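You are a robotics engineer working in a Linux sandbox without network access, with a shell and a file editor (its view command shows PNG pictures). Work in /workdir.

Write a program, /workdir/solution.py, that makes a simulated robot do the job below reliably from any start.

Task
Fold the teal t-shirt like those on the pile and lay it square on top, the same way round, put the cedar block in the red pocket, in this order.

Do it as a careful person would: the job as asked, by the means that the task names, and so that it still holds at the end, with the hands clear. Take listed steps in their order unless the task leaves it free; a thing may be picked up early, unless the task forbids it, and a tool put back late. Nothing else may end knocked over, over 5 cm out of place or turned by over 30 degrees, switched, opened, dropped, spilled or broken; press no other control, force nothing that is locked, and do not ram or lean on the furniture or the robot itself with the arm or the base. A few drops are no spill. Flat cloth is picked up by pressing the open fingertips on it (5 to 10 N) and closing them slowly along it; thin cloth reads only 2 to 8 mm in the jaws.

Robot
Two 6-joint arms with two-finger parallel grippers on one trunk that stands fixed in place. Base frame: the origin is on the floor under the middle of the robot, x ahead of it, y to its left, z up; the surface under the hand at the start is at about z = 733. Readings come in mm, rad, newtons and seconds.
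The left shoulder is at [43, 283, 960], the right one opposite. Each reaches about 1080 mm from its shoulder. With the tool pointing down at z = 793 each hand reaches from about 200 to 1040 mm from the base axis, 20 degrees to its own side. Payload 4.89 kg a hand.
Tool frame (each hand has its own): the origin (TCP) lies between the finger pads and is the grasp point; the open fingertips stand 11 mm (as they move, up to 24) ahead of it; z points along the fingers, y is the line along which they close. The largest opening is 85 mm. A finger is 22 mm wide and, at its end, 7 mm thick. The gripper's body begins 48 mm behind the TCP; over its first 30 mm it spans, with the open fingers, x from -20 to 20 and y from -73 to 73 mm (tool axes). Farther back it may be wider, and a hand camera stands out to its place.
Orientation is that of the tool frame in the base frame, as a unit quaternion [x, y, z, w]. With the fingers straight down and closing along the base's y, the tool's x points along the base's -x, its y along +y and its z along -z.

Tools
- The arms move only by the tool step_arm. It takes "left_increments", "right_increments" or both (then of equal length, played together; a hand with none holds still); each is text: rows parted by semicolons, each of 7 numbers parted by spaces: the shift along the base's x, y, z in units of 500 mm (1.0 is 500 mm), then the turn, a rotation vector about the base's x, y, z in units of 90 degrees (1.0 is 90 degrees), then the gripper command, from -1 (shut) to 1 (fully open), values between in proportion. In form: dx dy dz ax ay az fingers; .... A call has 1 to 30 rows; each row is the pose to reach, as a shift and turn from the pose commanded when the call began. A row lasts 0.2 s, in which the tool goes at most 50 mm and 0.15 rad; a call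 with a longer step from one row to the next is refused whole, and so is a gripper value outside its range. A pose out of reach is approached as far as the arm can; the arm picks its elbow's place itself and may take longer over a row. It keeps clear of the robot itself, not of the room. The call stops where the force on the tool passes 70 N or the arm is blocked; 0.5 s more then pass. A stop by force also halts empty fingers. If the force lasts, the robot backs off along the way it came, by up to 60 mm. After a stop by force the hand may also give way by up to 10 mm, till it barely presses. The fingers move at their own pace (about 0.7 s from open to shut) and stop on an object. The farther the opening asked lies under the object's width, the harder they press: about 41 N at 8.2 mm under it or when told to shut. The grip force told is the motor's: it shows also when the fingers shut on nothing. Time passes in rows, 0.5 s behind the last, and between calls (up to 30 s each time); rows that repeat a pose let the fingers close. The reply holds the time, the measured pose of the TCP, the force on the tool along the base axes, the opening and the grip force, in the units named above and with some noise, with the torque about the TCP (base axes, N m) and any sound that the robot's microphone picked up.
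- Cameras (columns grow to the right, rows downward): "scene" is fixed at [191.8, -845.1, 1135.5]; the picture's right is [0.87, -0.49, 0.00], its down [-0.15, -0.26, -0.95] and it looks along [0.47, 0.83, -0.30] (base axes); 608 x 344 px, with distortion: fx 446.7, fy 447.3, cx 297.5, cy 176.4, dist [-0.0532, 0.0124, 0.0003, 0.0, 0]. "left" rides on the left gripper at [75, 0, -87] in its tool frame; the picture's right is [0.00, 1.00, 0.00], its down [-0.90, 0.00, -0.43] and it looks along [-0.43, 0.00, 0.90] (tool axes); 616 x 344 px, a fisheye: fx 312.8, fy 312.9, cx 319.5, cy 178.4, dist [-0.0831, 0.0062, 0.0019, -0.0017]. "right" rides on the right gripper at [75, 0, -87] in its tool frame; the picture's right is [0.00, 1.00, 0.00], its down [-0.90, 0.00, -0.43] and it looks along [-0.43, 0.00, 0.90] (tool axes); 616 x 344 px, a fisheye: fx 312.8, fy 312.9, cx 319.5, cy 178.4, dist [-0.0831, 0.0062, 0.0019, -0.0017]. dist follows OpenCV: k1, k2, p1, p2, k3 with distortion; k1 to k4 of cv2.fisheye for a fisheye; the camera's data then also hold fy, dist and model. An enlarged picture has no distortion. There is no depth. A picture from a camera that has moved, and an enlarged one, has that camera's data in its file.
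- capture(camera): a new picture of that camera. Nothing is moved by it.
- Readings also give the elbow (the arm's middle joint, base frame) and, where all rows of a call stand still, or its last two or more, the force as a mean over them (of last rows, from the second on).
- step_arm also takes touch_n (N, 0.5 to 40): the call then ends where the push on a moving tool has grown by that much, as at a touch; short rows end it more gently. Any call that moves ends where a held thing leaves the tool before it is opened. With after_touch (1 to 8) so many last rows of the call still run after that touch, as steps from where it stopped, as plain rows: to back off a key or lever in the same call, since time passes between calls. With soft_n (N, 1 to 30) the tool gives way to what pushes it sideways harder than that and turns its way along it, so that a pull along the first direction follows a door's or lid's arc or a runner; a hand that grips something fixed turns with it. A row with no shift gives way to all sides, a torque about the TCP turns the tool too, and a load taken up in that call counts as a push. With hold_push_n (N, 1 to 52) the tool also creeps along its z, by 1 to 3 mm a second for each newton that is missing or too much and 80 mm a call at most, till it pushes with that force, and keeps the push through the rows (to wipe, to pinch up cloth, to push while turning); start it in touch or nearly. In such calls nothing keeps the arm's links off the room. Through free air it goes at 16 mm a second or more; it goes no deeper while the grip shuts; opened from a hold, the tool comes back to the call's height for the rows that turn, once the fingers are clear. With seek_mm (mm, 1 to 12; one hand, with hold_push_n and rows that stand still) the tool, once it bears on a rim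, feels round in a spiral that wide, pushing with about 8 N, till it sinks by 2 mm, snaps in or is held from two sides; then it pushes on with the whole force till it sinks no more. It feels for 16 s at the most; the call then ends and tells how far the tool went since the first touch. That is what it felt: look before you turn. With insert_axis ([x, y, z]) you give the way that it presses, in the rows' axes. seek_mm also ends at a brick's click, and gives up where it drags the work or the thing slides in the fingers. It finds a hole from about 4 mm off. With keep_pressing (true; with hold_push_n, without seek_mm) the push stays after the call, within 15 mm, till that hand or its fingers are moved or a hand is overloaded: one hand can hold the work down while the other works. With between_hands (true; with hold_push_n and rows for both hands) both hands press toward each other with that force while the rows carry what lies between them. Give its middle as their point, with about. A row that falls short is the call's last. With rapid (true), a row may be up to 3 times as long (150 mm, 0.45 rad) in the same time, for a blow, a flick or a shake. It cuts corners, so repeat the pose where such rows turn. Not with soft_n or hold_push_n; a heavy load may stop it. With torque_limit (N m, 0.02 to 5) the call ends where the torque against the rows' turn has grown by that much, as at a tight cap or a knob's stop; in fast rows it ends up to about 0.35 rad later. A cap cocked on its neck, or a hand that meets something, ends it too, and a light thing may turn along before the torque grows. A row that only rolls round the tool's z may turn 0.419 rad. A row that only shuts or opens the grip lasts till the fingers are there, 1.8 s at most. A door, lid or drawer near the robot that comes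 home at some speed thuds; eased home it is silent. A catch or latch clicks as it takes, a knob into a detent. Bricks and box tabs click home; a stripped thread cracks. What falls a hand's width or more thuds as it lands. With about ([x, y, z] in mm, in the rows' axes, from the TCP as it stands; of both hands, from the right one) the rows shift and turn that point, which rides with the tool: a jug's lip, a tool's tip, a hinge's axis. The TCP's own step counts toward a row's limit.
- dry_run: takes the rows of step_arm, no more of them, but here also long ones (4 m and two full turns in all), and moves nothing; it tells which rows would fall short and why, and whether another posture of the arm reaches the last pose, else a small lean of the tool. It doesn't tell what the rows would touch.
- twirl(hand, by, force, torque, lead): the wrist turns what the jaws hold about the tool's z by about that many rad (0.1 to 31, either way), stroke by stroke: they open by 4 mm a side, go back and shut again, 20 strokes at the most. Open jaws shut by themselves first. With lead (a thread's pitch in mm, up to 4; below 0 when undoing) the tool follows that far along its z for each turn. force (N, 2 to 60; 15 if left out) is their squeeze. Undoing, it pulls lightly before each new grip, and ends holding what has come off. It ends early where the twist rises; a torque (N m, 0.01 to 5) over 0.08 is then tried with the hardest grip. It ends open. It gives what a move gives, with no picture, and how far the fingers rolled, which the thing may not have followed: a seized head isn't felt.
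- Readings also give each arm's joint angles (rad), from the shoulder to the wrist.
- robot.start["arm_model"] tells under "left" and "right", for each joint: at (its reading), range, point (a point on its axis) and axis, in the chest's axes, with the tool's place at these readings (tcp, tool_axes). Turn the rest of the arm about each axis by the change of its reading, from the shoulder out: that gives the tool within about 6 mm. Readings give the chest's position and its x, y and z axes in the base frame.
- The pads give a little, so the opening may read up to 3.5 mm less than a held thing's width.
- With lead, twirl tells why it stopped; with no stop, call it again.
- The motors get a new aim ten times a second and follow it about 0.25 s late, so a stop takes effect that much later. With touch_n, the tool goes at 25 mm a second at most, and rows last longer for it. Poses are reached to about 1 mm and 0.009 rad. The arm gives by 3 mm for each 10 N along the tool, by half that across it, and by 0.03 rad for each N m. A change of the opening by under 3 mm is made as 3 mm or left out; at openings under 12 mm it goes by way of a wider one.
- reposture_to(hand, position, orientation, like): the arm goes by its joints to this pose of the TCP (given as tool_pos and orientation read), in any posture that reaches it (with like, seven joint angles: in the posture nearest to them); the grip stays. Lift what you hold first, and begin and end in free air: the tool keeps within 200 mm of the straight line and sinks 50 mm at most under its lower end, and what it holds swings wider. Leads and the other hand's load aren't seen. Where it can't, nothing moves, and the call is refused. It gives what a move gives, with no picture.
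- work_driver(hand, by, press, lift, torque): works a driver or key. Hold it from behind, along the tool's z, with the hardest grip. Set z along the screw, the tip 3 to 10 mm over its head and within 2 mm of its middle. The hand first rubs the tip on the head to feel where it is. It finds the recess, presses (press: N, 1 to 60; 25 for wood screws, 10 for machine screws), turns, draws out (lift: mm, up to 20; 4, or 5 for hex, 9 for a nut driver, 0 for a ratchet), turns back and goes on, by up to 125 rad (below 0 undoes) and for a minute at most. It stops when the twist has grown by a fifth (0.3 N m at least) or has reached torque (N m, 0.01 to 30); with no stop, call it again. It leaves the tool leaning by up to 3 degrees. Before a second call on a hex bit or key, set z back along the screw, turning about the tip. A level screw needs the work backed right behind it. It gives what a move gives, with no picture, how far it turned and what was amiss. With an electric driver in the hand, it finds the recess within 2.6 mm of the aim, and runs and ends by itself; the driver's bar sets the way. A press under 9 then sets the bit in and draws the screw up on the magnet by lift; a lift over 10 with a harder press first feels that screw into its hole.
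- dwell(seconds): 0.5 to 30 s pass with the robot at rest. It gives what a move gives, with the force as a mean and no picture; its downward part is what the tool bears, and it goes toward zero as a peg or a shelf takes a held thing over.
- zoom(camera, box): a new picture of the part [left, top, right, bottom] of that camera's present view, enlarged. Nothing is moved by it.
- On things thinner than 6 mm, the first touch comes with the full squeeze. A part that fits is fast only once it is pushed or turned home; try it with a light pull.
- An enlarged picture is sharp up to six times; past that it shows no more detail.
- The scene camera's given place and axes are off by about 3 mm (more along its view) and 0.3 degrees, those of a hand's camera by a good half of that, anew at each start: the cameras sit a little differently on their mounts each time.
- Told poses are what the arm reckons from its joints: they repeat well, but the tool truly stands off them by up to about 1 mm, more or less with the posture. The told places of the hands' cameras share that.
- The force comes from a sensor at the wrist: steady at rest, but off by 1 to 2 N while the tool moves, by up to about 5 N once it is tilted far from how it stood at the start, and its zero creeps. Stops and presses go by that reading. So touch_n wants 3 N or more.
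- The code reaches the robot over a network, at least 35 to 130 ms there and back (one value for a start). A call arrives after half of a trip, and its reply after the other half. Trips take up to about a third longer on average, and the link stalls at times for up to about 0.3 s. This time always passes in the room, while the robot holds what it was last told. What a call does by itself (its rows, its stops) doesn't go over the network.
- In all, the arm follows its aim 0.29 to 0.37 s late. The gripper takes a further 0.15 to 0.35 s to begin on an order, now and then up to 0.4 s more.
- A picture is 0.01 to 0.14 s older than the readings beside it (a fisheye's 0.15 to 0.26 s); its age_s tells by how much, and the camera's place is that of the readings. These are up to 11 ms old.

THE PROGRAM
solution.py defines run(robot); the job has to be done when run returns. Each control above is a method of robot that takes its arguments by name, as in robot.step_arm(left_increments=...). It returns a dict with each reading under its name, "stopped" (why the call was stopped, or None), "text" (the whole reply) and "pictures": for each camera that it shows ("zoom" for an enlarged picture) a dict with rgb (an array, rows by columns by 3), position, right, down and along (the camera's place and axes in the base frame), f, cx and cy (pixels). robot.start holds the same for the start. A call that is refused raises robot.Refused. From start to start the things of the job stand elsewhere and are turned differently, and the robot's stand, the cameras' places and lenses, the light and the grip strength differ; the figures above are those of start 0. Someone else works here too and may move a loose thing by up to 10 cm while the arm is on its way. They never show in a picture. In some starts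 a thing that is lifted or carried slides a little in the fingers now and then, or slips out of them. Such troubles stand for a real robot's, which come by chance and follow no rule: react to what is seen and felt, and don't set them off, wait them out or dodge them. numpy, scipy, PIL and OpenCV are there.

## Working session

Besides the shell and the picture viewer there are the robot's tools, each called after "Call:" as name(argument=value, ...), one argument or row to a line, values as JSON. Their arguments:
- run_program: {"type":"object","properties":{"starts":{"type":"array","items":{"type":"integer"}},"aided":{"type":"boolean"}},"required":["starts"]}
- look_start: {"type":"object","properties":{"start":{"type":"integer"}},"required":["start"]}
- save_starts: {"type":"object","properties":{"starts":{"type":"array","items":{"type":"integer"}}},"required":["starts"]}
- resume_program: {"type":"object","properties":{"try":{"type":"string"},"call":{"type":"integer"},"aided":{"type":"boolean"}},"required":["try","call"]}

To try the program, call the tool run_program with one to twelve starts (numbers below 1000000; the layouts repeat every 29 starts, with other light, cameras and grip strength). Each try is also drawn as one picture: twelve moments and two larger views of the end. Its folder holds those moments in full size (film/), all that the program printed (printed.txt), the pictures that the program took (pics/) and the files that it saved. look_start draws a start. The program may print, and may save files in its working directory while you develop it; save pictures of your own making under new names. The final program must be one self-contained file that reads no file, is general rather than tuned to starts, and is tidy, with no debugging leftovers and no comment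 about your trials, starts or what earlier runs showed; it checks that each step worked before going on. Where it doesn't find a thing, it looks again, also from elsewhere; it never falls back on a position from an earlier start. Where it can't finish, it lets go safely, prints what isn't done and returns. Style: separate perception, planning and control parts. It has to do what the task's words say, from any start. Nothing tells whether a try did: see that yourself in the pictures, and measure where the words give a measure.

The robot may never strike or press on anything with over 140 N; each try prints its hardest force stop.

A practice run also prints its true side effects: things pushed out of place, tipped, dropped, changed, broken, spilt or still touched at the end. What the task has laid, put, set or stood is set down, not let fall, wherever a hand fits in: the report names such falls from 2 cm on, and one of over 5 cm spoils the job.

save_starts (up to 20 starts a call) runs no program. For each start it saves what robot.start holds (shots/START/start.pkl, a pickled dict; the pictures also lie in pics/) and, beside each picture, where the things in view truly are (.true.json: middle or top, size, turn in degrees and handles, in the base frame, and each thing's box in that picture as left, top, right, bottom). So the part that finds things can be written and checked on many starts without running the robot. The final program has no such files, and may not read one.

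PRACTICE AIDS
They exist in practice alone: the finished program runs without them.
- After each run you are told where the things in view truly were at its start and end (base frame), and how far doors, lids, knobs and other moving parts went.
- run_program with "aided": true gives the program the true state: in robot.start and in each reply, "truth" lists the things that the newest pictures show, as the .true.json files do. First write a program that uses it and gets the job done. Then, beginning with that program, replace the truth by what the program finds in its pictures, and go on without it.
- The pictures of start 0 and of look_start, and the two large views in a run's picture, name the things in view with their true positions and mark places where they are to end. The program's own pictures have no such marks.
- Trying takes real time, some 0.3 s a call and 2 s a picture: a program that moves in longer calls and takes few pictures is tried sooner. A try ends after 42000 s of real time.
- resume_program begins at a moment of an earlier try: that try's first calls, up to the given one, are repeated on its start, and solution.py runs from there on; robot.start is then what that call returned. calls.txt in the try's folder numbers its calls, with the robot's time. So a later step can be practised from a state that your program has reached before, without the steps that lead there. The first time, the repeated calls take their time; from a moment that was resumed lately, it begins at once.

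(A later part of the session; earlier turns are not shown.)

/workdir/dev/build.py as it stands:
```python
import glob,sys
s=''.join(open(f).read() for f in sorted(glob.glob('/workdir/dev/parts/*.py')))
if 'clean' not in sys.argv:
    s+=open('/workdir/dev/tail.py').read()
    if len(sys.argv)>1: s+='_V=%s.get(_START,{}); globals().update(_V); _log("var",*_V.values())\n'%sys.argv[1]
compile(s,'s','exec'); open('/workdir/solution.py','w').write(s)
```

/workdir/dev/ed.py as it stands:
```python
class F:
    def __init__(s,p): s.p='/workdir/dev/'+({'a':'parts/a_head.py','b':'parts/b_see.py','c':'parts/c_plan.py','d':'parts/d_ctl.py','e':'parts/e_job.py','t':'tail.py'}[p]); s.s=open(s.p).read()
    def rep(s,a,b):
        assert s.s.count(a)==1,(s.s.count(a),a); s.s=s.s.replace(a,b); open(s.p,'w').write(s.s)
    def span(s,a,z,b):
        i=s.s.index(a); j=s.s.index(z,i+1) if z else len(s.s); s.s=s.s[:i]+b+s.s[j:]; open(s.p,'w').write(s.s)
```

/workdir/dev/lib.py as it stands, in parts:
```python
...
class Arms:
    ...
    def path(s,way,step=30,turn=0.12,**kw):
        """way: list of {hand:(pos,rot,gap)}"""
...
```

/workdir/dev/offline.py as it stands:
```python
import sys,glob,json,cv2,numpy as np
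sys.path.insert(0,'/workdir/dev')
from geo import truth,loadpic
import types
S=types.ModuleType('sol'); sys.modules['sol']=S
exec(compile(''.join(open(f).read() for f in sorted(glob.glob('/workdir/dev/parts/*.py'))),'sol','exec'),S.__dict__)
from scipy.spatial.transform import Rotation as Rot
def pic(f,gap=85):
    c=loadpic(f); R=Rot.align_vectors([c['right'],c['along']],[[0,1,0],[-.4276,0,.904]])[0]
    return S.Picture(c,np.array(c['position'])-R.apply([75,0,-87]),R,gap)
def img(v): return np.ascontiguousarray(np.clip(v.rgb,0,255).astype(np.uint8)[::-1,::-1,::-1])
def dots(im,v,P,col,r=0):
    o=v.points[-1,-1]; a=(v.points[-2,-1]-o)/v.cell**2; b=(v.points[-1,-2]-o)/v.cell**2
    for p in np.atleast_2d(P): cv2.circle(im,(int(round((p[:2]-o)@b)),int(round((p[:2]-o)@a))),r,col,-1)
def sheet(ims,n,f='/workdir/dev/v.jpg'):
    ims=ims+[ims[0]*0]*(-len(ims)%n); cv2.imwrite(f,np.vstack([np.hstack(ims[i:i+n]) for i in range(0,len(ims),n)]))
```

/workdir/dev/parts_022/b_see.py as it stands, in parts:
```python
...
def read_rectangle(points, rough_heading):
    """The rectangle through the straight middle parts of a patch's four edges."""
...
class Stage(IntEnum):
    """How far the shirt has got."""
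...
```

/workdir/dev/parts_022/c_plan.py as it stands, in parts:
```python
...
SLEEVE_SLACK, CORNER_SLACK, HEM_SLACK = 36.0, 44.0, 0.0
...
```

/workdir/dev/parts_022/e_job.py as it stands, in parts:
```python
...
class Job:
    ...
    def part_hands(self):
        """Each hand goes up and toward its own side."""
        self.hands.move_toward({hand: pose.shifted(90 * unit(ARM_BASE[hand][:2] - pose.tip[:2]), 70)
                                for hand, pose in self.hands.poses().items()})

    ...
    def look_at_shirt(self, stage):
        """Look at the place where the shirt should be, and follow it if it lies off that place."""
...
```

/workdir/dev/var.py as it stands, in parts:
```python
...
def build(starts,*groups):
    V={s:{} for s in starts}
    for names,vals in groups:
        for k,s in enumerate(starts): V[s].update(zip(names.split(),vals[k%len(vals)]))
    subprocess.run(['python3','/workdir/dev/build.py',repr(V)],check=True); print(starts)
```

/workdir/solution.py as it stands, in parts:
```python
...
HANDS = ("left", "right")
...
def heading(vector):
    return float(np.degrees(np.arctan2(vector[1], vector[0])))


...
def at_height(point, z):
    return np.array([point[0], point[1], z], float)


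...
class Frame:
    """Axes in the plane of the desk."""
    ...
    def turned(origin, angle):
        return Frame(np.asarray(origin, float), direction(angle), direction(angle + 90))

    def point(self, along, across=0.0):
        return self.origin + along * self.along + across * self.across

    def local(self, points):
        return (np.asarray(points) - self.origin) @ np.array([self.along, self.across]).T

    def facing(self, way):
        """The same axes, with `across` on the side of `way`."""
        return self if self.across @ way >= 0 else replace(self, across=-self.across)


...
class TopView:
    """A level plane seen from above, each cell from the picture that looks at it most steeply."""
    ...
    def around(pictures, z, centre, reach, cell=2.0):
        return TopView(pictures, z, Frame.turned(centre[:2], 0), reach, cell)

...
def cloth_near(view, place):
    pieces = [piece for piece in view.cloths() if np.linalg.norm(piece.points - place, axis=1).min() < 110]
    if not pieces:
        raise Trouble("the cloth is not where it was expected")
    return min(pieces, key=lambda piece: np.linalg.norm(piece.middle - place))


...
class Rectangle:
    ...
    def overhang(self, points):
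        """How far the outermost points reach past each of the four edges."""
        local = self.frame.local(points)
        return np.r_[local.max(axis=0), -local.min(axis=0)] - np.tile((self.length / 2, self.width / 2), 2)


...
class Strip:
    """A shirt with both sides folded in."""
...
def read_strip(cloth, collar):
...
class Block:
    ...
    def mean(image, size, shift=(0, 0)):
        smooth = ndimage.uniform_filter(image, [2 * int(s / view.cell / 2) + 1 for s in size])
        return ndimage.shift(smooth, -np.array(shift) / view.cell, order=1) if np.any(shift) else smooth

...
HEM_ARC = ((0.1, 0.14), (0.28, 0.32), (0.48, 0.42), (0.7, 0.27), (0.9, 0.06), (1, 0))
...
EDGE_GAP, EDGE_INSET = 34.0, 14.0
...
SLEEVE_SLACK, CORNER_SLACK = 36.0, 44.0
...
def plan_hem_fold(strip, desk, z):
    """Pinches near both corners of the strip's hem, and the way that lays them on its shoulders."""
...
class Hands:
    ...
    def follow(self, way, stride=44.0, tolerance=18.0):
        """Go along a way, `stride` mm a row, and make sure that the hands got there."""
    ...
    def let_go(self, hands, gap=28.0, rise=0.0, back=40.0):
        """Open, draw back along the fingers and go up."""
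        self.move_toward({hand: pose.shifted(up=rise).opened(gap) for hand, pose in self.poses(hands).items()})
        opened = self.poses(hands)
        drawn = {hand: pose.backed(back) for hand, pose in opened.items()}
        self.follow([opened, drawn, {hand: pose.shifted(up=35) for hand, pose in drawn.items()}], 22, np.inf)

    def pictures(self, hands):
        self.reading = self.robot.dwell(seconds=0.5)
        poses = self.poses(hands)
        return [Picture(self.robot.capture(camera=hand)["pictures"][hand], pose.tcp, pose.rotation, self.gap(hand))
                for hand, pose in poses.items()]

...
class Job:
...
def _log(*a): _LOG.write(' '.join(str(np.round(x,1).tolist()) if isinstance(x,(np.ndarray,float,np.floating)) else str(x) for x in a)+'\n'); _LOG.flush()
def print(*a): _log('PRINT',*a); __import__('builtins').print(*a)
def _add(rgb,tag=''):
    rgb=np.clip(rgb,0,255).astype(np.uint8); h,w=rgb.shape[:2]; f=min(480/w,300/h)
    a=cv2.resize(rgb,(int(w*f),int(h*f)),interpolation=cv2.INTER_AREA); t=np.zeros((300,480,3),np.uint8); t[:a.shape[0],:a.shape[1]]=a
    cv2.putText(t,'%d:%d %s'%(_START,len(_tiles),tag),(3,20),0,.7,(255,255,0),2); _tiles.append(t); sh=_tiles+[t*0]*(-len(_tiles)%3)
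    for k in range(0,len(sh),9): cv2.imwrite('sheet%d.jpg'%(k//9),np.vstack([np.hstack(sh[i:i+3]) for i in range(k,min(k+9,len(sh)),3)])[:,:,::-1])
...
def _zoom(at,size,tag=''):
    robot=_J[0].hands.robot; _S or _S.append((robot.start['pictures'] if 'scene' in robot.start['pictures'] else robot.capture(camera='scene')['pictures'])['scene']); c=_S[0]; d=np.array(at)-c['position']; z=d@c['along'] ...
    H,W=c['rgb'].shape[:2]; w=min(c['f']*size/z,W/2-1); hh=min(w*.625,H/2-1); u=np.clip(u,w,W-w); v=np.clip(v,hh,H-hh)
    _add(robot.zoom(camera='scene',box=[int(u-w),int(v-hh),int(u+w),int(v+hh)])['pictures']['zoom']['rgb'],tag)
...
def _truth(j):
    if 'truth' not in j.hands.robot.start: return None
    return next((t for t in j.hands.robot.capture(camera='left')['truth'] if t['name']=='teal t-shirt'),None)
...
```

View /workdir/dev/v.jpg

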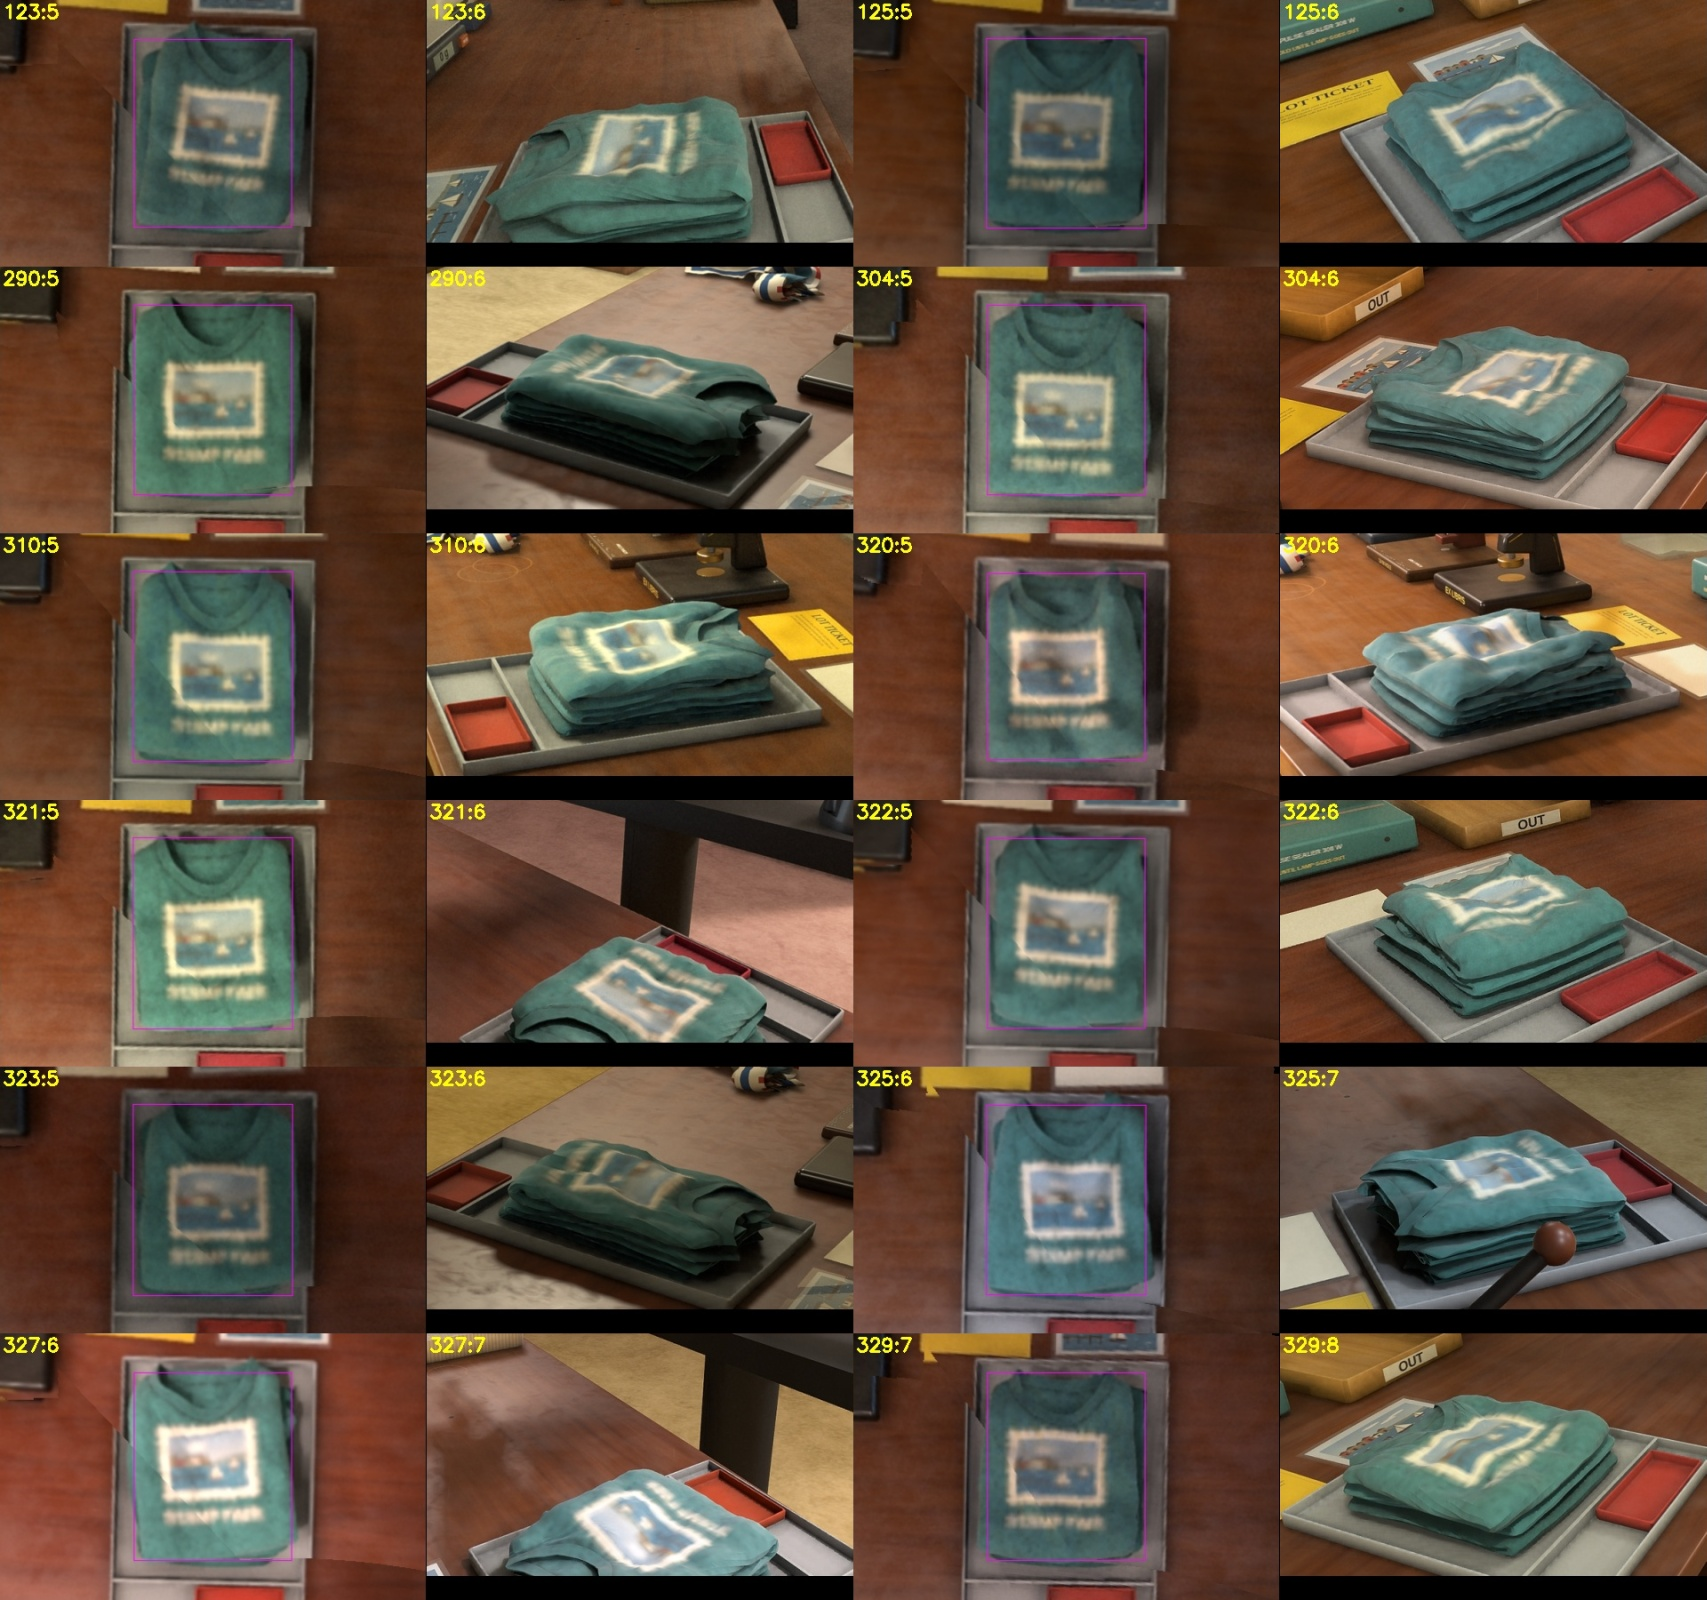

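View /workdir/runs/023_start123/sheet0.jpg

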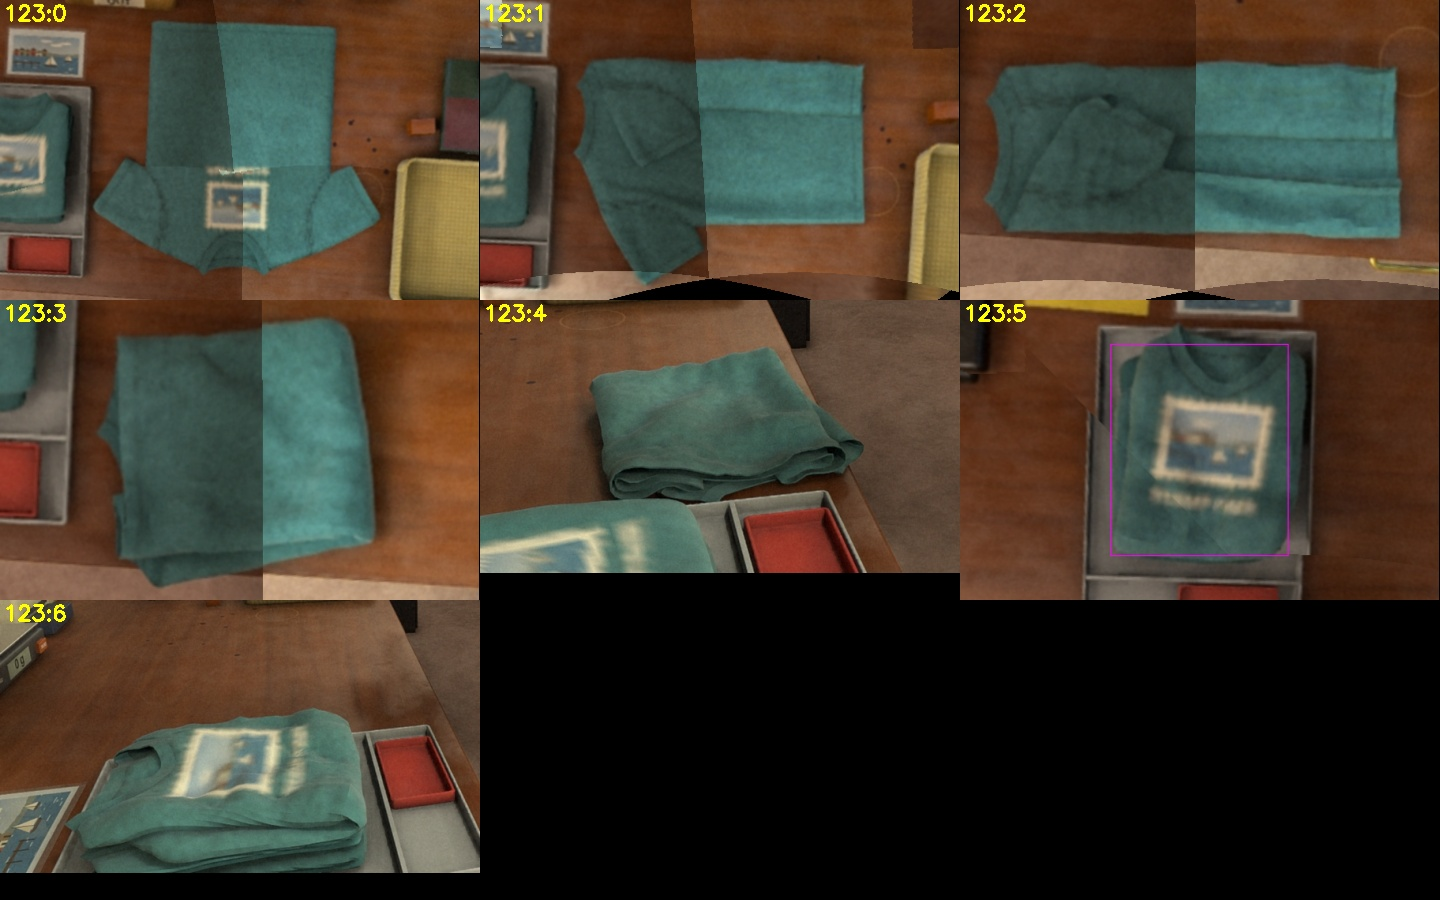

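```bash
cd /workdir; cat dev/resume.py; cut -c1-150 runs/023_start123/log.txt | head -30; cut -c1-110 runs/023_start123/calls.txt | sed -n '78,128p'
```

```text
# build a solution.py that goes on from the ridge grip of an earlier try:  resume.py RUN snippet.py
import sys,glob,re,os,subprocess,numpy as np
sys.path.insert(0,'/workdir/dev')
from offline import *
run='/workdir/runs/'+sys.argv[1]; log=open(run+'/log.txt').read()
z,ph,px,py,ang,L,W=map(float,re.findall(r'-?\d+\.?\d*',re.search(r'survey z.*',log)[0]))
fs=sorted(glob.glob(run+'/pics/*.png')); k=[i for i,f in enumerate(fs) if 'zoom' in f][0]
j=max(i for i in range(k) if 'right' in fs[i]); seen=[pic(f) for f in fs[j-1:j+1]]; over=[pic(f) for f in fs[k-2:k]]
pile=S.read_rectangle(S.cloth_near(S.TopView.around(over,z+ph-12,(px,py),260),np.array((px,py))).points,ang)
place=np.mean([p.position[:2] for p in seen],0)+(82,0)
cl=S.cloth_near(S.TopView.around(seen,z+13,place,400),place)
pk=S.read_rectangle(cl.points,float(sys.argv[3]))
R=lambda r:'Rectangle(Frame.turned(%s,%.2f),%.1f,%.1f)'%(r.frame.origin.round(1).tolist(),S.heading(r.frame.along),r.length,r.width)
subprocess.run(['python3','/workdir/dev/build.py'],check=True)
head='\ndef run(robot):\n    job=Job(robot); job.z=%s; job.pile_z=%s; job.pile=%s; packet=%s; h=job.hands\n'%(z,z+ph,R(pile),R(pk)); print(head)
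open('/workdir/solution.py','a').write(head+''.join('    '+l for l in open(sys.argv[2])))
var ('carry_block', 'left', -4)
done survey t30 w44
survey z 735.7 pile 40.0 [825.1, 323.1] -1.6 214.5 177.9
side [-0.0, -1.0] sc 0.999 {1: 0, -1: 1}
grip l 4.4
grip r 3.2
done fold_first_side t87 w682
T4 mid 4 top 22
done inspect_shirt t91 w687
half 82.0 turn 2.1
pull 193.3
grip l 2.9 r 2.9
done fold_second_side t114 w1026
T6 mid 6 top 27
done inspect_shirt t118 w1032
strip 426 hemw 181 w 176
grip r 2.9 l 2.9
done fold_hem_up t141 w1288
T13 mid 11 top 41 neck,hem [436.0, 449.0, 446.0]
done inspect_shirt t145 w1293
packet 207.4 194.0
grip l 10.8
done lay_on_pile t183 w1916
stack dz 14.0 [15.0, -3.0, 5.0, 18.0]
TS mid 3 top 21 c [-5, -6] neck [114, -27] hem [[99, 27], [91, -42]] cor [[96, -103], [116, 54], [-95, 89], [-102, -72]]
done smooth_stack t248 w2609
block [888.6, -390.0] 94.0 (40, 26, 28) 0.39
done move_block_on t284 w2645
block [634.5, -45.8] 86.0 (40, 26, 28) 0.27
TRinjected [657.3, 226.2, 775.9]
78 122.8 s capture
79 122.9 s capture
80 124.1 s step_arm
81 125.9 s step_arm
82 127.7 s step_arm
83 128.5 s step_arm
84 130.1 s step_arm
85 131.4 s step_arm
86 136.8 s step_arm
87 138.1 s step_arm
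88 139.7 s step_arm
89 141.0 s step_arm
90 143.7 s step_arm
91 144.7 s dwell
92 144.7 s capture
93 144.8 s capture
94 144.9 s capture
95 147.2 s step_arm
96 149.7 s step_arm
97 150.7 s dwell
98 150.8 s capture
99 153.1 s step_arm
100 154.1 s dwell
101 154.2 s capture
102 154.2 s zoom
103 157.7 s step_arm
104 158.8 s dwell
105 158.8 s capture
106 160.1 s step_arm
107 162.7 s step_arm
108 167.9 s step_arm
109 169.1 s step_arm
110 174.9 s step_arm
111 179.6 s step_arm
112 181.0 s step_arm
113 182.9 s step_arm
114 187.4 s step_arm
115 194.1 s step_arm
116 200.8 s step_arm
117 207.6 s step_arm
118 215.1 s step_arm
119 221.7 s step_arm
120 228.3 s step_arm
121 235.0 s step_arm
122 241.2 s step_arm
123 243.1 s step_arm
124 244.1 s dwell
125 244.2 s capture
126 246.4 s step_arm
127 247.5 s dwell
128 247.5 s capture
```

```bash
cd /workdir; cat dev/offline.py; ls runs/023_start123/pics | grep png | head -40 | tr '\n' ' '; cat > dev/resume2.py <<'E'
# build a solution.py that goes on from the hem pinch of an earlier try:  resume2.py RUN snippet.py collar idx
import sys,glob,re,os,subprocess,numpy as np
sys.path.insert(0,'/workdir/dev')
from offline import *
run='/workdir/runs/'+sys.argv[1]; log=open(run+'/log.txt').read()
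z,ph,px,py,ang,L,W=map(float,re.findall(r'-?\d+\.?\d*',re.search(r'survey z.*',log)[0]))
fs=[f for f in sorted(glob.glob(run+'/pics/*.png')) if 'left' in f or 'right' in f]
for a,b in zip(fs,fs[1:]):
    if 'left' in a and 'right' in b:
        seen=[pic(a),pic(b)]
        if all(abs(p.position[2]-z-410)<25 for p in seen) and abs(seen[0].position[1]-seen[1].position[1]-280)<30:
            place=np.mean([p.position[:2] for p in seen],0)+(82,0)
            cl=S.cloth_near(S.TopView.around(seen,z+6,place,400),place)
            if cl.area<90000: break
st=S.read_strip(cl,float(sys.argv[3])); print(a,st)
subprocess.run(['python3','/workdir/dev/build.py'],check=True)
head='\ndef run(robot):\n    job=Job(robot); job.z=%s; job.desk=Frame.turned((0,0),%s); h=job.hands; strip=Strip(Frame.turned(%s,%.2f),%.1f,%.1f,[np.array(c) for c in %s])\n'%(z,ang,st.frame.origin.round(1).tolist(),S.heading(st.frame.along),st.length,st.width,np.round(st.corners,1).tolist()); print(head)
open('/workdir/solution.py','a').write(head+''.join('    '+l for l in open(sys.argv[2])))
E
cat > dev/r2.py <<'E'
fr=strip.frame.facing(job.desk.along); job.frame=fr
grips,way=plan_hem_fold(strip,job.desk,job.z)
def Z(tag):
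    P=h.pictures(HANDS); t=_truth(job)
    _log(tag,fr.local(np.array([t['neck'],*t['own_corners']])[:,:2]).round())
    _zoom(at_height(fr.point(300),job.z+40),260,tag)
    for p in P: _add(TopView([p],job.z+6,Frame.turned(fr.point(380),heading(fr.along)),(110,176),1.).rgb[::-1,::-1])
Z('0')
for k,w in enumerate(way):
    h.follow([w],25); Z(str(HEM_ARC[k][0]))
h.let_go(HANDS,26); Z('go')
E
python3 dev/resume2.py 023_start123 dev/r2.py 90
```

```text
import sys,glob,json,cv2,numpy as np
sys.path.insert(0,'/workdir/dev')
from geo import truth,loadpic
import types
S=types.ModuleType('sol'); sys.modules['sol']=S
exec(compile(''.join(open(f).read() for f in sorted(glob.glob('/workdir/dev/parts/*.py'))),'sol','exec'),S.__dict__)
from scipy.spatial.transform import Rotation as Rot
def pic(f,gap=85):
    c=loadpic(f); R=Rot.align_vectors([c['right'],c['along']],[[0,1,0],[-.4276,0,.904]])[0]
    return S.Picture(c,np.array(c['position'])-R.apply([75,0,-87]),R,gap)
def img(v): return np.ascontiguousarray(np.clip(v.rgb,0,255).astype(np.uint8)[::-1,::-1,::-1])
def dots(im,v,P,col,r=0):
    o=v.points[-1,-1]; a=(v.points[-2,-1]-o)/v.cell**2; b=(v.points[-1,-2]-o)/v.cell**2
    for p in np.atleast_2d(P): cv2.circle(im,(int(round((p[:2]-o)@b)),int(round((p[:2]-o)@a))),r,col,-1)
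def sheet(ims,n,f='/workdir/dev/v.jpg'):
    ims=ims+[ims[0]*0]*(-len(ims)%n); cv2.imwrite(f,np.vstack([np.hstack(ims[i:i+n]) for i in range(0,len(ims),n)]))
000_left.png 000_right.png 000_scene.png 003_left.png 004_right.png 008_left.png 009_right.png 018_left.png 021_left.png 025_left.png 026_right.png 029_left.png 030_right.png 035_left.png 048_right.png 052_right.png 068_left.png 069_right.png 070_left.png 074_left.png 075_right.png 090_left.png 091_right.png 092_left.png 095_right.png 096_left.png 112_left.png 113_right.png 114_left.png 119_left.png 122_left.png 123_zoom.png 127_left.png 153_left.png 157_left.png 158_zoom.png 159_left.png 163_right.png 166_right.png 170_right.png /workdir/runs/023_start123/pics/090_left.png Strip(frame=Frame(origin=array([ 671.1671218 , -271.30468105]), along=array([0.01800715, 0.99983786]), across=array([-0.99983786,  0.01800715])), length=np.float64(425.65520338775735), width=np.float64(175.62365168177837), corners=[array([ 580.80670534, -275.04766815]), array([ 761.52753826, -267.56169394])])

def run(robot):
    job=Job(robot); job.z=735.7; job.desk=Frame.turned((0,0),-1.6); h=job.hands; strip=Strip(Frame.turned([671.2, -271.3],88.97),425.7,175.6,[np.array(c) for c in [[580.8, -275.0], [761.5, -267.6]]])
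```

Call:
resume_program(
  try="023_start123",
  call=85,
  aided=true,
)

```text
start 123: the program ran to its end; ended at 154 s after 49 calls; force stops 0; side effects: none; picture: runs/024_start123/film.png
truly, at the start (base frame, mm): teal t-shirt middle [844.0, -64.0, 738.0], its own corners (two of the hem, then the upper outer ends) [[1069.0, -240.0, 737.0], [1083.0, 93.0, 738.0], [740.0, 193.0, 738.0], [719.0, -311.0, 738.0]], the middle of its top edge [642.0, -56.0, 737.0], 100% lying open; cedar block middle [889.0, -389.0, 749.0], turned -177.0 degrees; red pocket top [661.0, 294.0, 740.0], turned -92.0 degrees; keeping tray middle [796.0, 329.0, 743.0], turned -92.0 degrees; folded teal t-shirt middle [835.0, 323.0, 769.0]; folded teal t-shirt middle [829.0, 329.0, 749.0]; shallow basket middle [698.0, -460.0, 760.0], turned -94.0 degrees
truly, at the end (base frame, mm): teal t-shirt middle [681.0, 60.0, 747.0], its own corners (two of the hem, then the upper outer ends) [[706.0, 177.0, 741.0], [636.0, 176.0, 737.0], [727.0, 82.0, 746.0], [604.0, 72.0, 743.0]], the middle of its top edge [654.0, 163.0, 737.0], 28% lying open; cedar block middle [889.0, -389.0, 749.0], turned -177.0 degrees; red pocket top [661.0, 294.0, 740.0], turned -92.0 degrees; folded teal t-shirt middle [835.0, 323.0, 769.0]; keeping tray middle [796.0, 329.0, 743.0], turned -92.0 degrees; folded teal t-shirt middle [829.0, 329.0, 749.0]; sleeved postcard middle [1029.0, 288.0, 736.0], turned -93.0 degrees; lot ticket middle [1040.0, 458.0, 736.0], turned -96.0 degrees
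truly, parts that move: desk right top drawer slides from 0 (shut) to 360 (open) mm: 0 at the start, 0 to 0 on the way, 0 at the end; postal scale tare key slides from 0 (shut) to 3 (open) mm: -0 at the start, -0 to -0 on the way, -0 at the end; numbering press knob turns from 0 (shut) to 18 (open) degrees: -0 at the start, -0 to -0 on the way, -0 at the end; desk right second drawer slides from 0 (shut) to 360 (open) mm: 0 at the start, 0 to 0 on the way, 0 at the end; postage printer print key slides from 0 (shut) to 3 (open) mm: -0 at the start, -0 to -0 on the way, -0 at the end
```

```bash
cd /workdir; cat runs/024_start123/log.txt; python3 -c "
import cv2,numpy as np,glob
im=np.vstack([cv2.imread(f) for f in sorted(glob.glob('runs/024_start123/sheet*.jpg'))])[600:]; cv2.imwrite('dev/v.jpg',cv2.resize(im,None,fx=.75,fy=.75,interpolation=cv2.INTER_AREA))"
```

```text
0 [[416.0, -9.0], [15.0, 21.0], [0.0, -47.0], [320.0, 41.0], [334.0, -72.0]]
0.1 [[416.0, -9.0], [64.0, 23.0], [44.0, -50.0], [320.0, 41.0], [334.0, -73.0]]
0.28 [[416.0, -9.0], [133.0, 22.0], [117.0, -48.0], [320.0, 41.0], [334.0, -73.0]]
0.48 [[416.0, -9.0], [216.0, 25.0], [196.0, -49.0], [320.0, 41.0], [334.0, -72.0]]
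0.7 [[416.0, -9.0], [308.0, 25.0], [287.0, -48.0], [320.0, 41.0], [334.0, -72.0]]
0.9 [[419.0, -12.0], [386.0, 23.0], [370.0, -48.0], [329.0, 50.0], [335.0, -73.0]]
1 [[434.0, -25.0], [422.0, 22.0], [412.0, -48.0], [354.0, 49.0], [342.0, -73.0]]
go [[434.0, -25.0], [449.0, 27.0], [447.0, -43.0], [354.0, 49.0], [342.0, -73.0]]
```

View /workdir/dev/v.jpg

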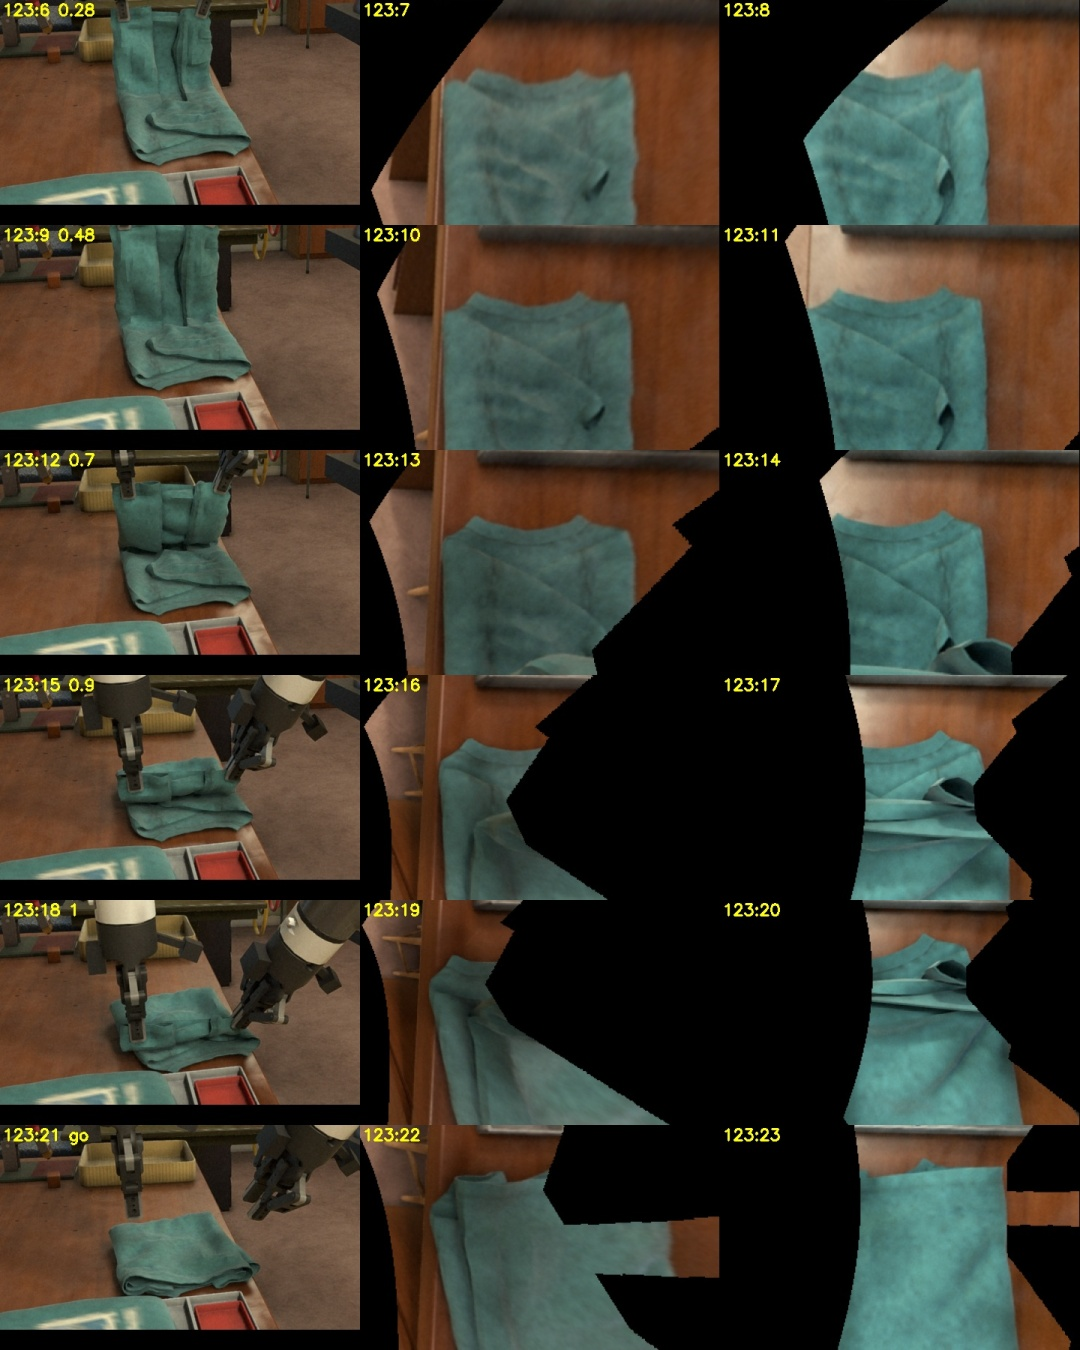

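```bash
cd /workdir; cat > dev/r2.py <<'E'
global HEM_ARC
HEM_ARC=((0.1,0.14),(0.3,0.34),(0.55,0.45),(0.8,0.28),(0.95,0.11),(1,0))
fr=strip.frame.facing(job.desk.along); job.frame=fr
grips,way=plan_hem_fold(strip,job.desk,job.z)
def Z(tag):
    t=_truth(job)
    _log(tag,fr.local(np.array([t['neck'],*t['own_corners']])[:,:2]).round())
    _zoom(at_height(fr.point(300),job.z+40),260,tag)
h.follow(way[:4],25); Z('.8')
h.follow(way[4:],25); Z('1')
h.let_go(HANDS,26); Z('go'); job.part_hands(); job.place=fr.point(320); c=job.look_at_shirt(Stage.PACKET); p=read_rectangle(c.points,heading(fr.along)); _log(p.length,p.width)
E
python3 dev/resume2.py 023_start123 dev/r2.py 90 >/dev/null
```

```text
(no output)
```

Call:
resume_program(
  try="023_start123",
  call=85,
  aided=true,
)

```text
start 123: the program ran to its end; ended at 146 s after 17 calls; force stops 0; side effects: none; picture: runs/025_start123/film.png
truly, at the start (base frame, mm): teal t-shirt middle [844.0, -64.0, 738.0], its own corners (two of the hem, then the upper outer ends) [[1069.0, -240.0, 737.0], [1083.0, 93.0, 738.0], [740.0, 193.0, 738.0], [719.0, -311.0, 738.0]], the middle of its top edge [642.0, -56.0, 737.0], 100% lying open; cedar block middle [889.0, -389.0, 749.0], turned -177.0 degrees; red pocket top [661.0, 294.0, 740.0], turned -92.0 degrees; keeping tray middle [796.0, 329.0, 743.0], turned -92.0 degrees; folded teal t-shirt middle [835.0, 323.0, 769.0]; folded teal t-shirt middle [829.0, 329.0, 749.0]; shallow basket middle [698.0, -460.0, 760.0], turned -94.0 degrees
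truly, at the end (base frame, mm): teal t-shirt middle [679.0, 52.0, 747.0], its own corners (two of the hem, then the upper outer ends) [[715.0, 179.0, 737.0], [638.0, 182.0, 737.0], [727.0, 57.0, 749.0], [605.0, 65.0, 743.0]], the middle of its top edge [666.0, 148.0, 737.0], 28% lying open; cedar block middle [889.0, -389.0, 749.0], turned -177.0 degrees; red pocket top [661.0, 294.0, 740.0], turned -92.0 degrees; folded teal t-shirt middle [835.0, 323.0, 769.0]; keeping tray middle [796.0, 329.0, 743.0], turned -92.0 degrees; folded teal t-shirt middle [829.0, 329.0, 749.0]
truly, parts that move: desk right top drawer slides from 0 (shut) to 360 (open) mm: 0 at the start, 0 to 0 on the way, 0 at the end; numbering press knob turns from 0 (shut) to 18 (open) degrees: -0 at the start, -0 to -0 on the way, -0 at the end; postal scale tare key slides from 0 (shut) to 3 (open) mm: -0 at the start, -0 to -0 on the way, -0 at the end; desk right second drawer slides from 0 (shut) to 360 (open) mm: 0 at the start, 0 to 0 on the way, 0 at the end
```

```bash
cd /workdir; cat runs/025_start123/log.txt; cp runs/025_start123/sheet0.jpg dev/v.jpg
```

```text
.8 [[416.0, -9.0], [348.0, 24.0], [329.0, -48.0], [320.0, 41.0], [334.0, -72.0]]
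1 [[419.0, -12.0], [423.0, 23.0], [412.0, -47.0], [330.0, 50.0], [335.0, -72.0]]
go [[419.0, -13.0], [451.0, 36.0], [453.0, -41.0], [329.0, 50.0], [335.0, -72.0]]
T13 mid 11 top 43 neck,hem [419.0, 451.0, 453.0]
214.9 190.9
```

View /workdir/dev/v.jpg

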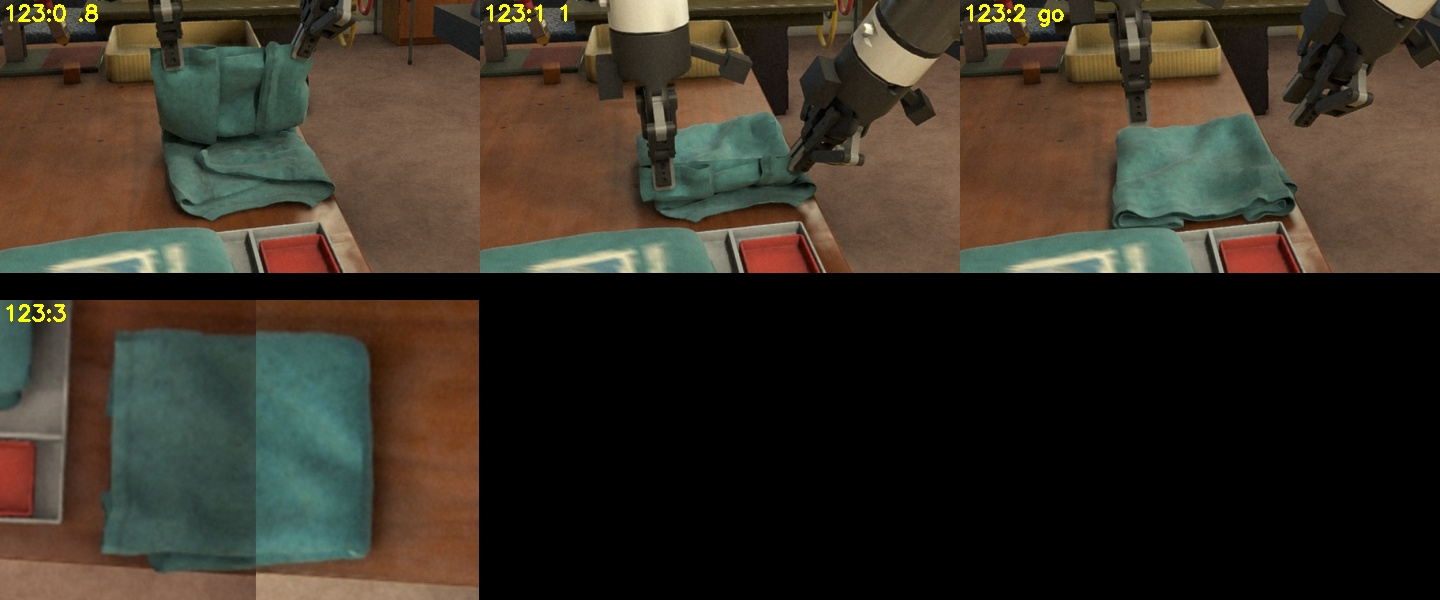

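```bash
cd /workdir; sed -i 's/^HEM_ARC=.*/HEM_ARC=((0.1,0.14),(0.3,0.34),(0.57,0.49),(0.82,0.3),(0.96,0.12),(1,0))/' dev/r2.py
python3 dev/resume2.py 023_start123 dev/r2.py 90 >/dev/null
```

```text
(no output)
```

Call:
resume_program(
  try="023_start123",
  call=85,
  aided=true,
)

```text
start 123: the program ran to its end; ended at 146 s after 17 calls; force stops 0; side effects: none; picture: runs/026_start123/film.png
truly, at the start (base frame, mm): teal t-shirt middle [844.0, -64.0, 738.0], its own corners (two of the hem, then the upper outer ends) [[1069.0, -240.0, 737.0], [1083.0, 93.0, 738.0], [740.0, 193.0, 738.0], [719.0, -311.0, 738.0]], the middle of its top edge [642.0, -56.0, 737.0], 100% lying open; cedar block middle [889.0, -389.0, 749.0], turned -177.0 degrees; red pocket top [661.0, 294.0, 740.0], turned -92.0 degrees; keeping tray middle [796.0, 329.0, 743.0], turned -92.0 degrees; folded teal t-shirt middle [835.0, 323.0, 769.0]; folded teal t-shirt middle [829.0, 329.0, 749.0]; shallow basket middle [698.0, -460.0, 760.0], turned -94.0 degrees
truly, at the end (base frame, mm): teal t-shirt middle [677.0, 51.0, 748.0], its own corners (two of the hem, then the upper outer ends) [[715.0, 182.0, 737.0], [631.0, 185.0, 737.0], [725.0, 51.0, 751.0], [604.0, 64.0, 743.0]], the middle of its top edge [668.0, 146.0, 737.0], 28% lying open; cedar block middle [889.0, -389.0, 749.0], turned -177.0 degrees; red pocket top [661.0, 294.0, 740.0], turned -92.0 degrees; folded teal t-shirt middle [835.0, 323.0, 769.0]; keeping tray middle [796.0, 329.0, 743.0], turned -92.0 degrees; folded teal t-shirt middle [829.0, 329.0, 749.0]
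truly, parts that move: desk right top drawer slides from 0 (shut) to 360 (open) mm: 0 at the start, 0 to 0 on the way, 0 at the end; numbering press knob turns from 0 (shut) to 18 (open) degrees: -0 at the start, -0 to -0 on the way, -0 at the end; postal scale tare key slides from 0 (shut) to 3 (open) mm: -0 at the start, -0 to -0 on the way, -0 at the end; desk right second drawer slides from 0 (shut) to 360 (open) mm: 0 at the start, 0 to 0 on the way, 0 at the end
```

```bash
cd /workdir; cat runs/026_start123/log.txt; cp runs/026_start123/sheet0.jpg dev/v.jpg
```

```text
.8 [[416.0, -9.0], [355.0, 23.0], [338.0, -47.0], [320.0, 41.0], [334.0, -72.0]]
1 [[417.0, -11.0], [423.0, 22.0], [412.0, -47.0], [324.0, 48.0], [334.0, -72.0]]
go [[417.0, -11.0], [454.0, 36.0], [456.0, -48.0], [323.0, 48.0], [334.0, -73.0]]
T13 mid 12 top 48 neck,hem [417.0, 454.0, 456.0]
217.1 188.9
```

View /workdir/dev/v.jpg

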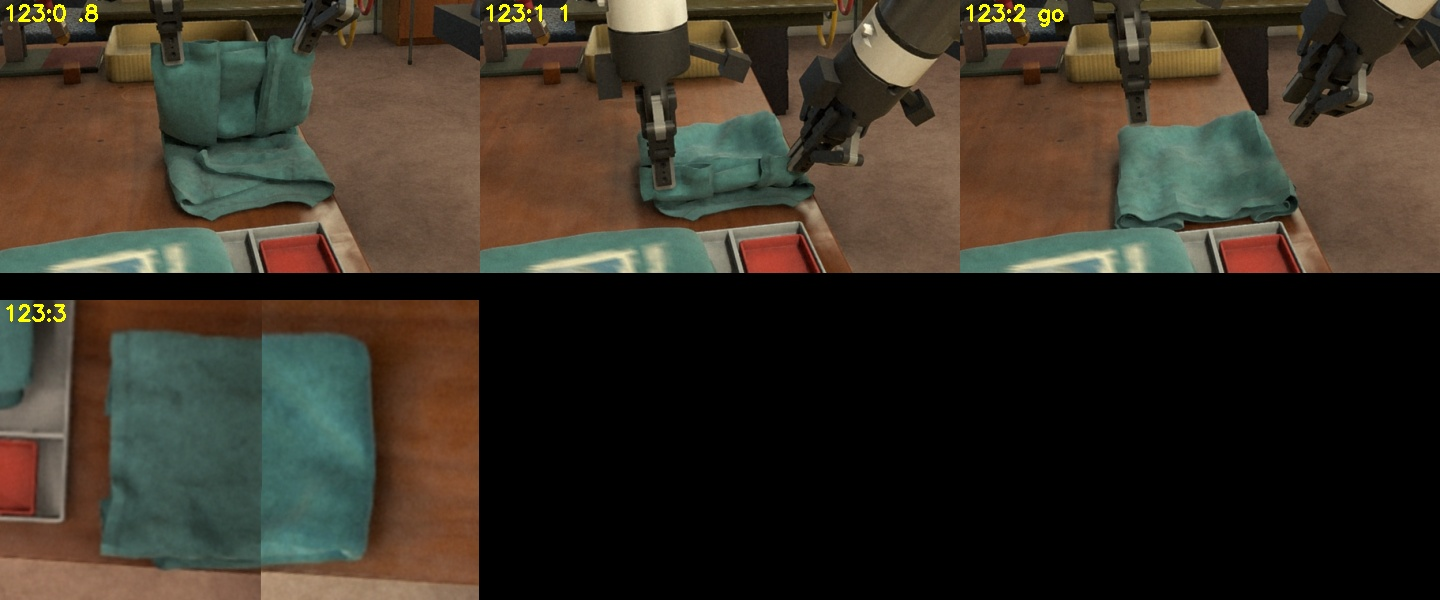

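```bash
cd /workdir/dev; python3 - <<'E'
from ed import F
c=F('c')
c.span('# The ways that carry an edge','# How wide each kind','''# The ways that carry an edge over a fold, as (way on, height) in shares of their span. The side is
# drawn out taut; the hem goes high, so that it does not drag the layers that it comes to lie on.
SIDE_ARC = ((0, 0), (0.1, 0.13), (0.28, 0.29), (0.46, 0.33), (0.68, 0.19), (0.9, 0.03), (1, 0))
HEM_ARC = ((0.1, 0.14), (0.3, 0.34), (0.56, 0.47), (0.81, 0.29), (0.95, 0.11), (1, 0))

''')
c.rep('SLEEVE_SLACK, CORNER_SLACK = 36.0, 44.0','SLEEVE_SLACK, CORNER_SLACK, HEM_SLACK = 36.0, 44.0, 4.0')
c.rep('frame.point(strip.length - EDGE_INSET), z + 34','frame.point(strip.length - EDGE_INSET - HEM_SLACK, -3), z + 34')
e=F('e')
e.rep('if self.pocket and self.pocket.overhang([self.block_place]).max() < -15:','if self.pocket and self.pocket.has_in_middle(self.block_place):')
b=F('b')
b.rep('''np.tile((self.length / 2, self.width / 2), 2)
''','''np.tile((self.length / 2, self.width / 2), 2)

    def has_in_middle(self, point):
        return bool(np.all(np.abs(self.frame.local(point)) < (0.2 * self.length, 0.2 * self.width)))
''')
E
cd ..; python3 dev/build.py; python3 dev/fake.py /workdir/runs/023_start321 | cut -c1-160 | sed -n '18,32p'; python3 dev/build.py clean; wc -l solution.py; awk 'length>120' solution.py; python3 -m pyflakes solution.py 2>&1 | head; md5sum solution.py
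```

```text
done lay_on_pile t127 w2
stack dz 14.0 [7.0, 5.0, 4.0, 7.0]
done smooth_stack t187 w2
block [779.9, -366.1] 71.0 (40, 26, 28) 0.47
TRsink right 10.0 [0.0, 0.0, 0.0]
done move_block_on t213 w3
block None
block [994.6, -240.0] 0.0 (40, 28, 26) 0.21
TRsink right 10.0 [0.0, 0.0, 0.0]
done move_block_on t245 w5
block [547.2, 29.8] 83.0 (40, 28, 26) 0.39
TRsink left 10.0 [0.0, 0.0, 0.0]
done move_block_on t271 w5
tray [0.0, 2.0] 0.63
done pocket_block t274 w5
1288 solution.py
           for back, height in ((hang + 72, hang + 10), (hang - 8, hang - 22), (0.53 * hang, 0.49 * hang), (40, 41), (0, 11))]
python3.13: No module named pyflakes
fdd53e7a300491906105390f7c9f015d  solution.py
```

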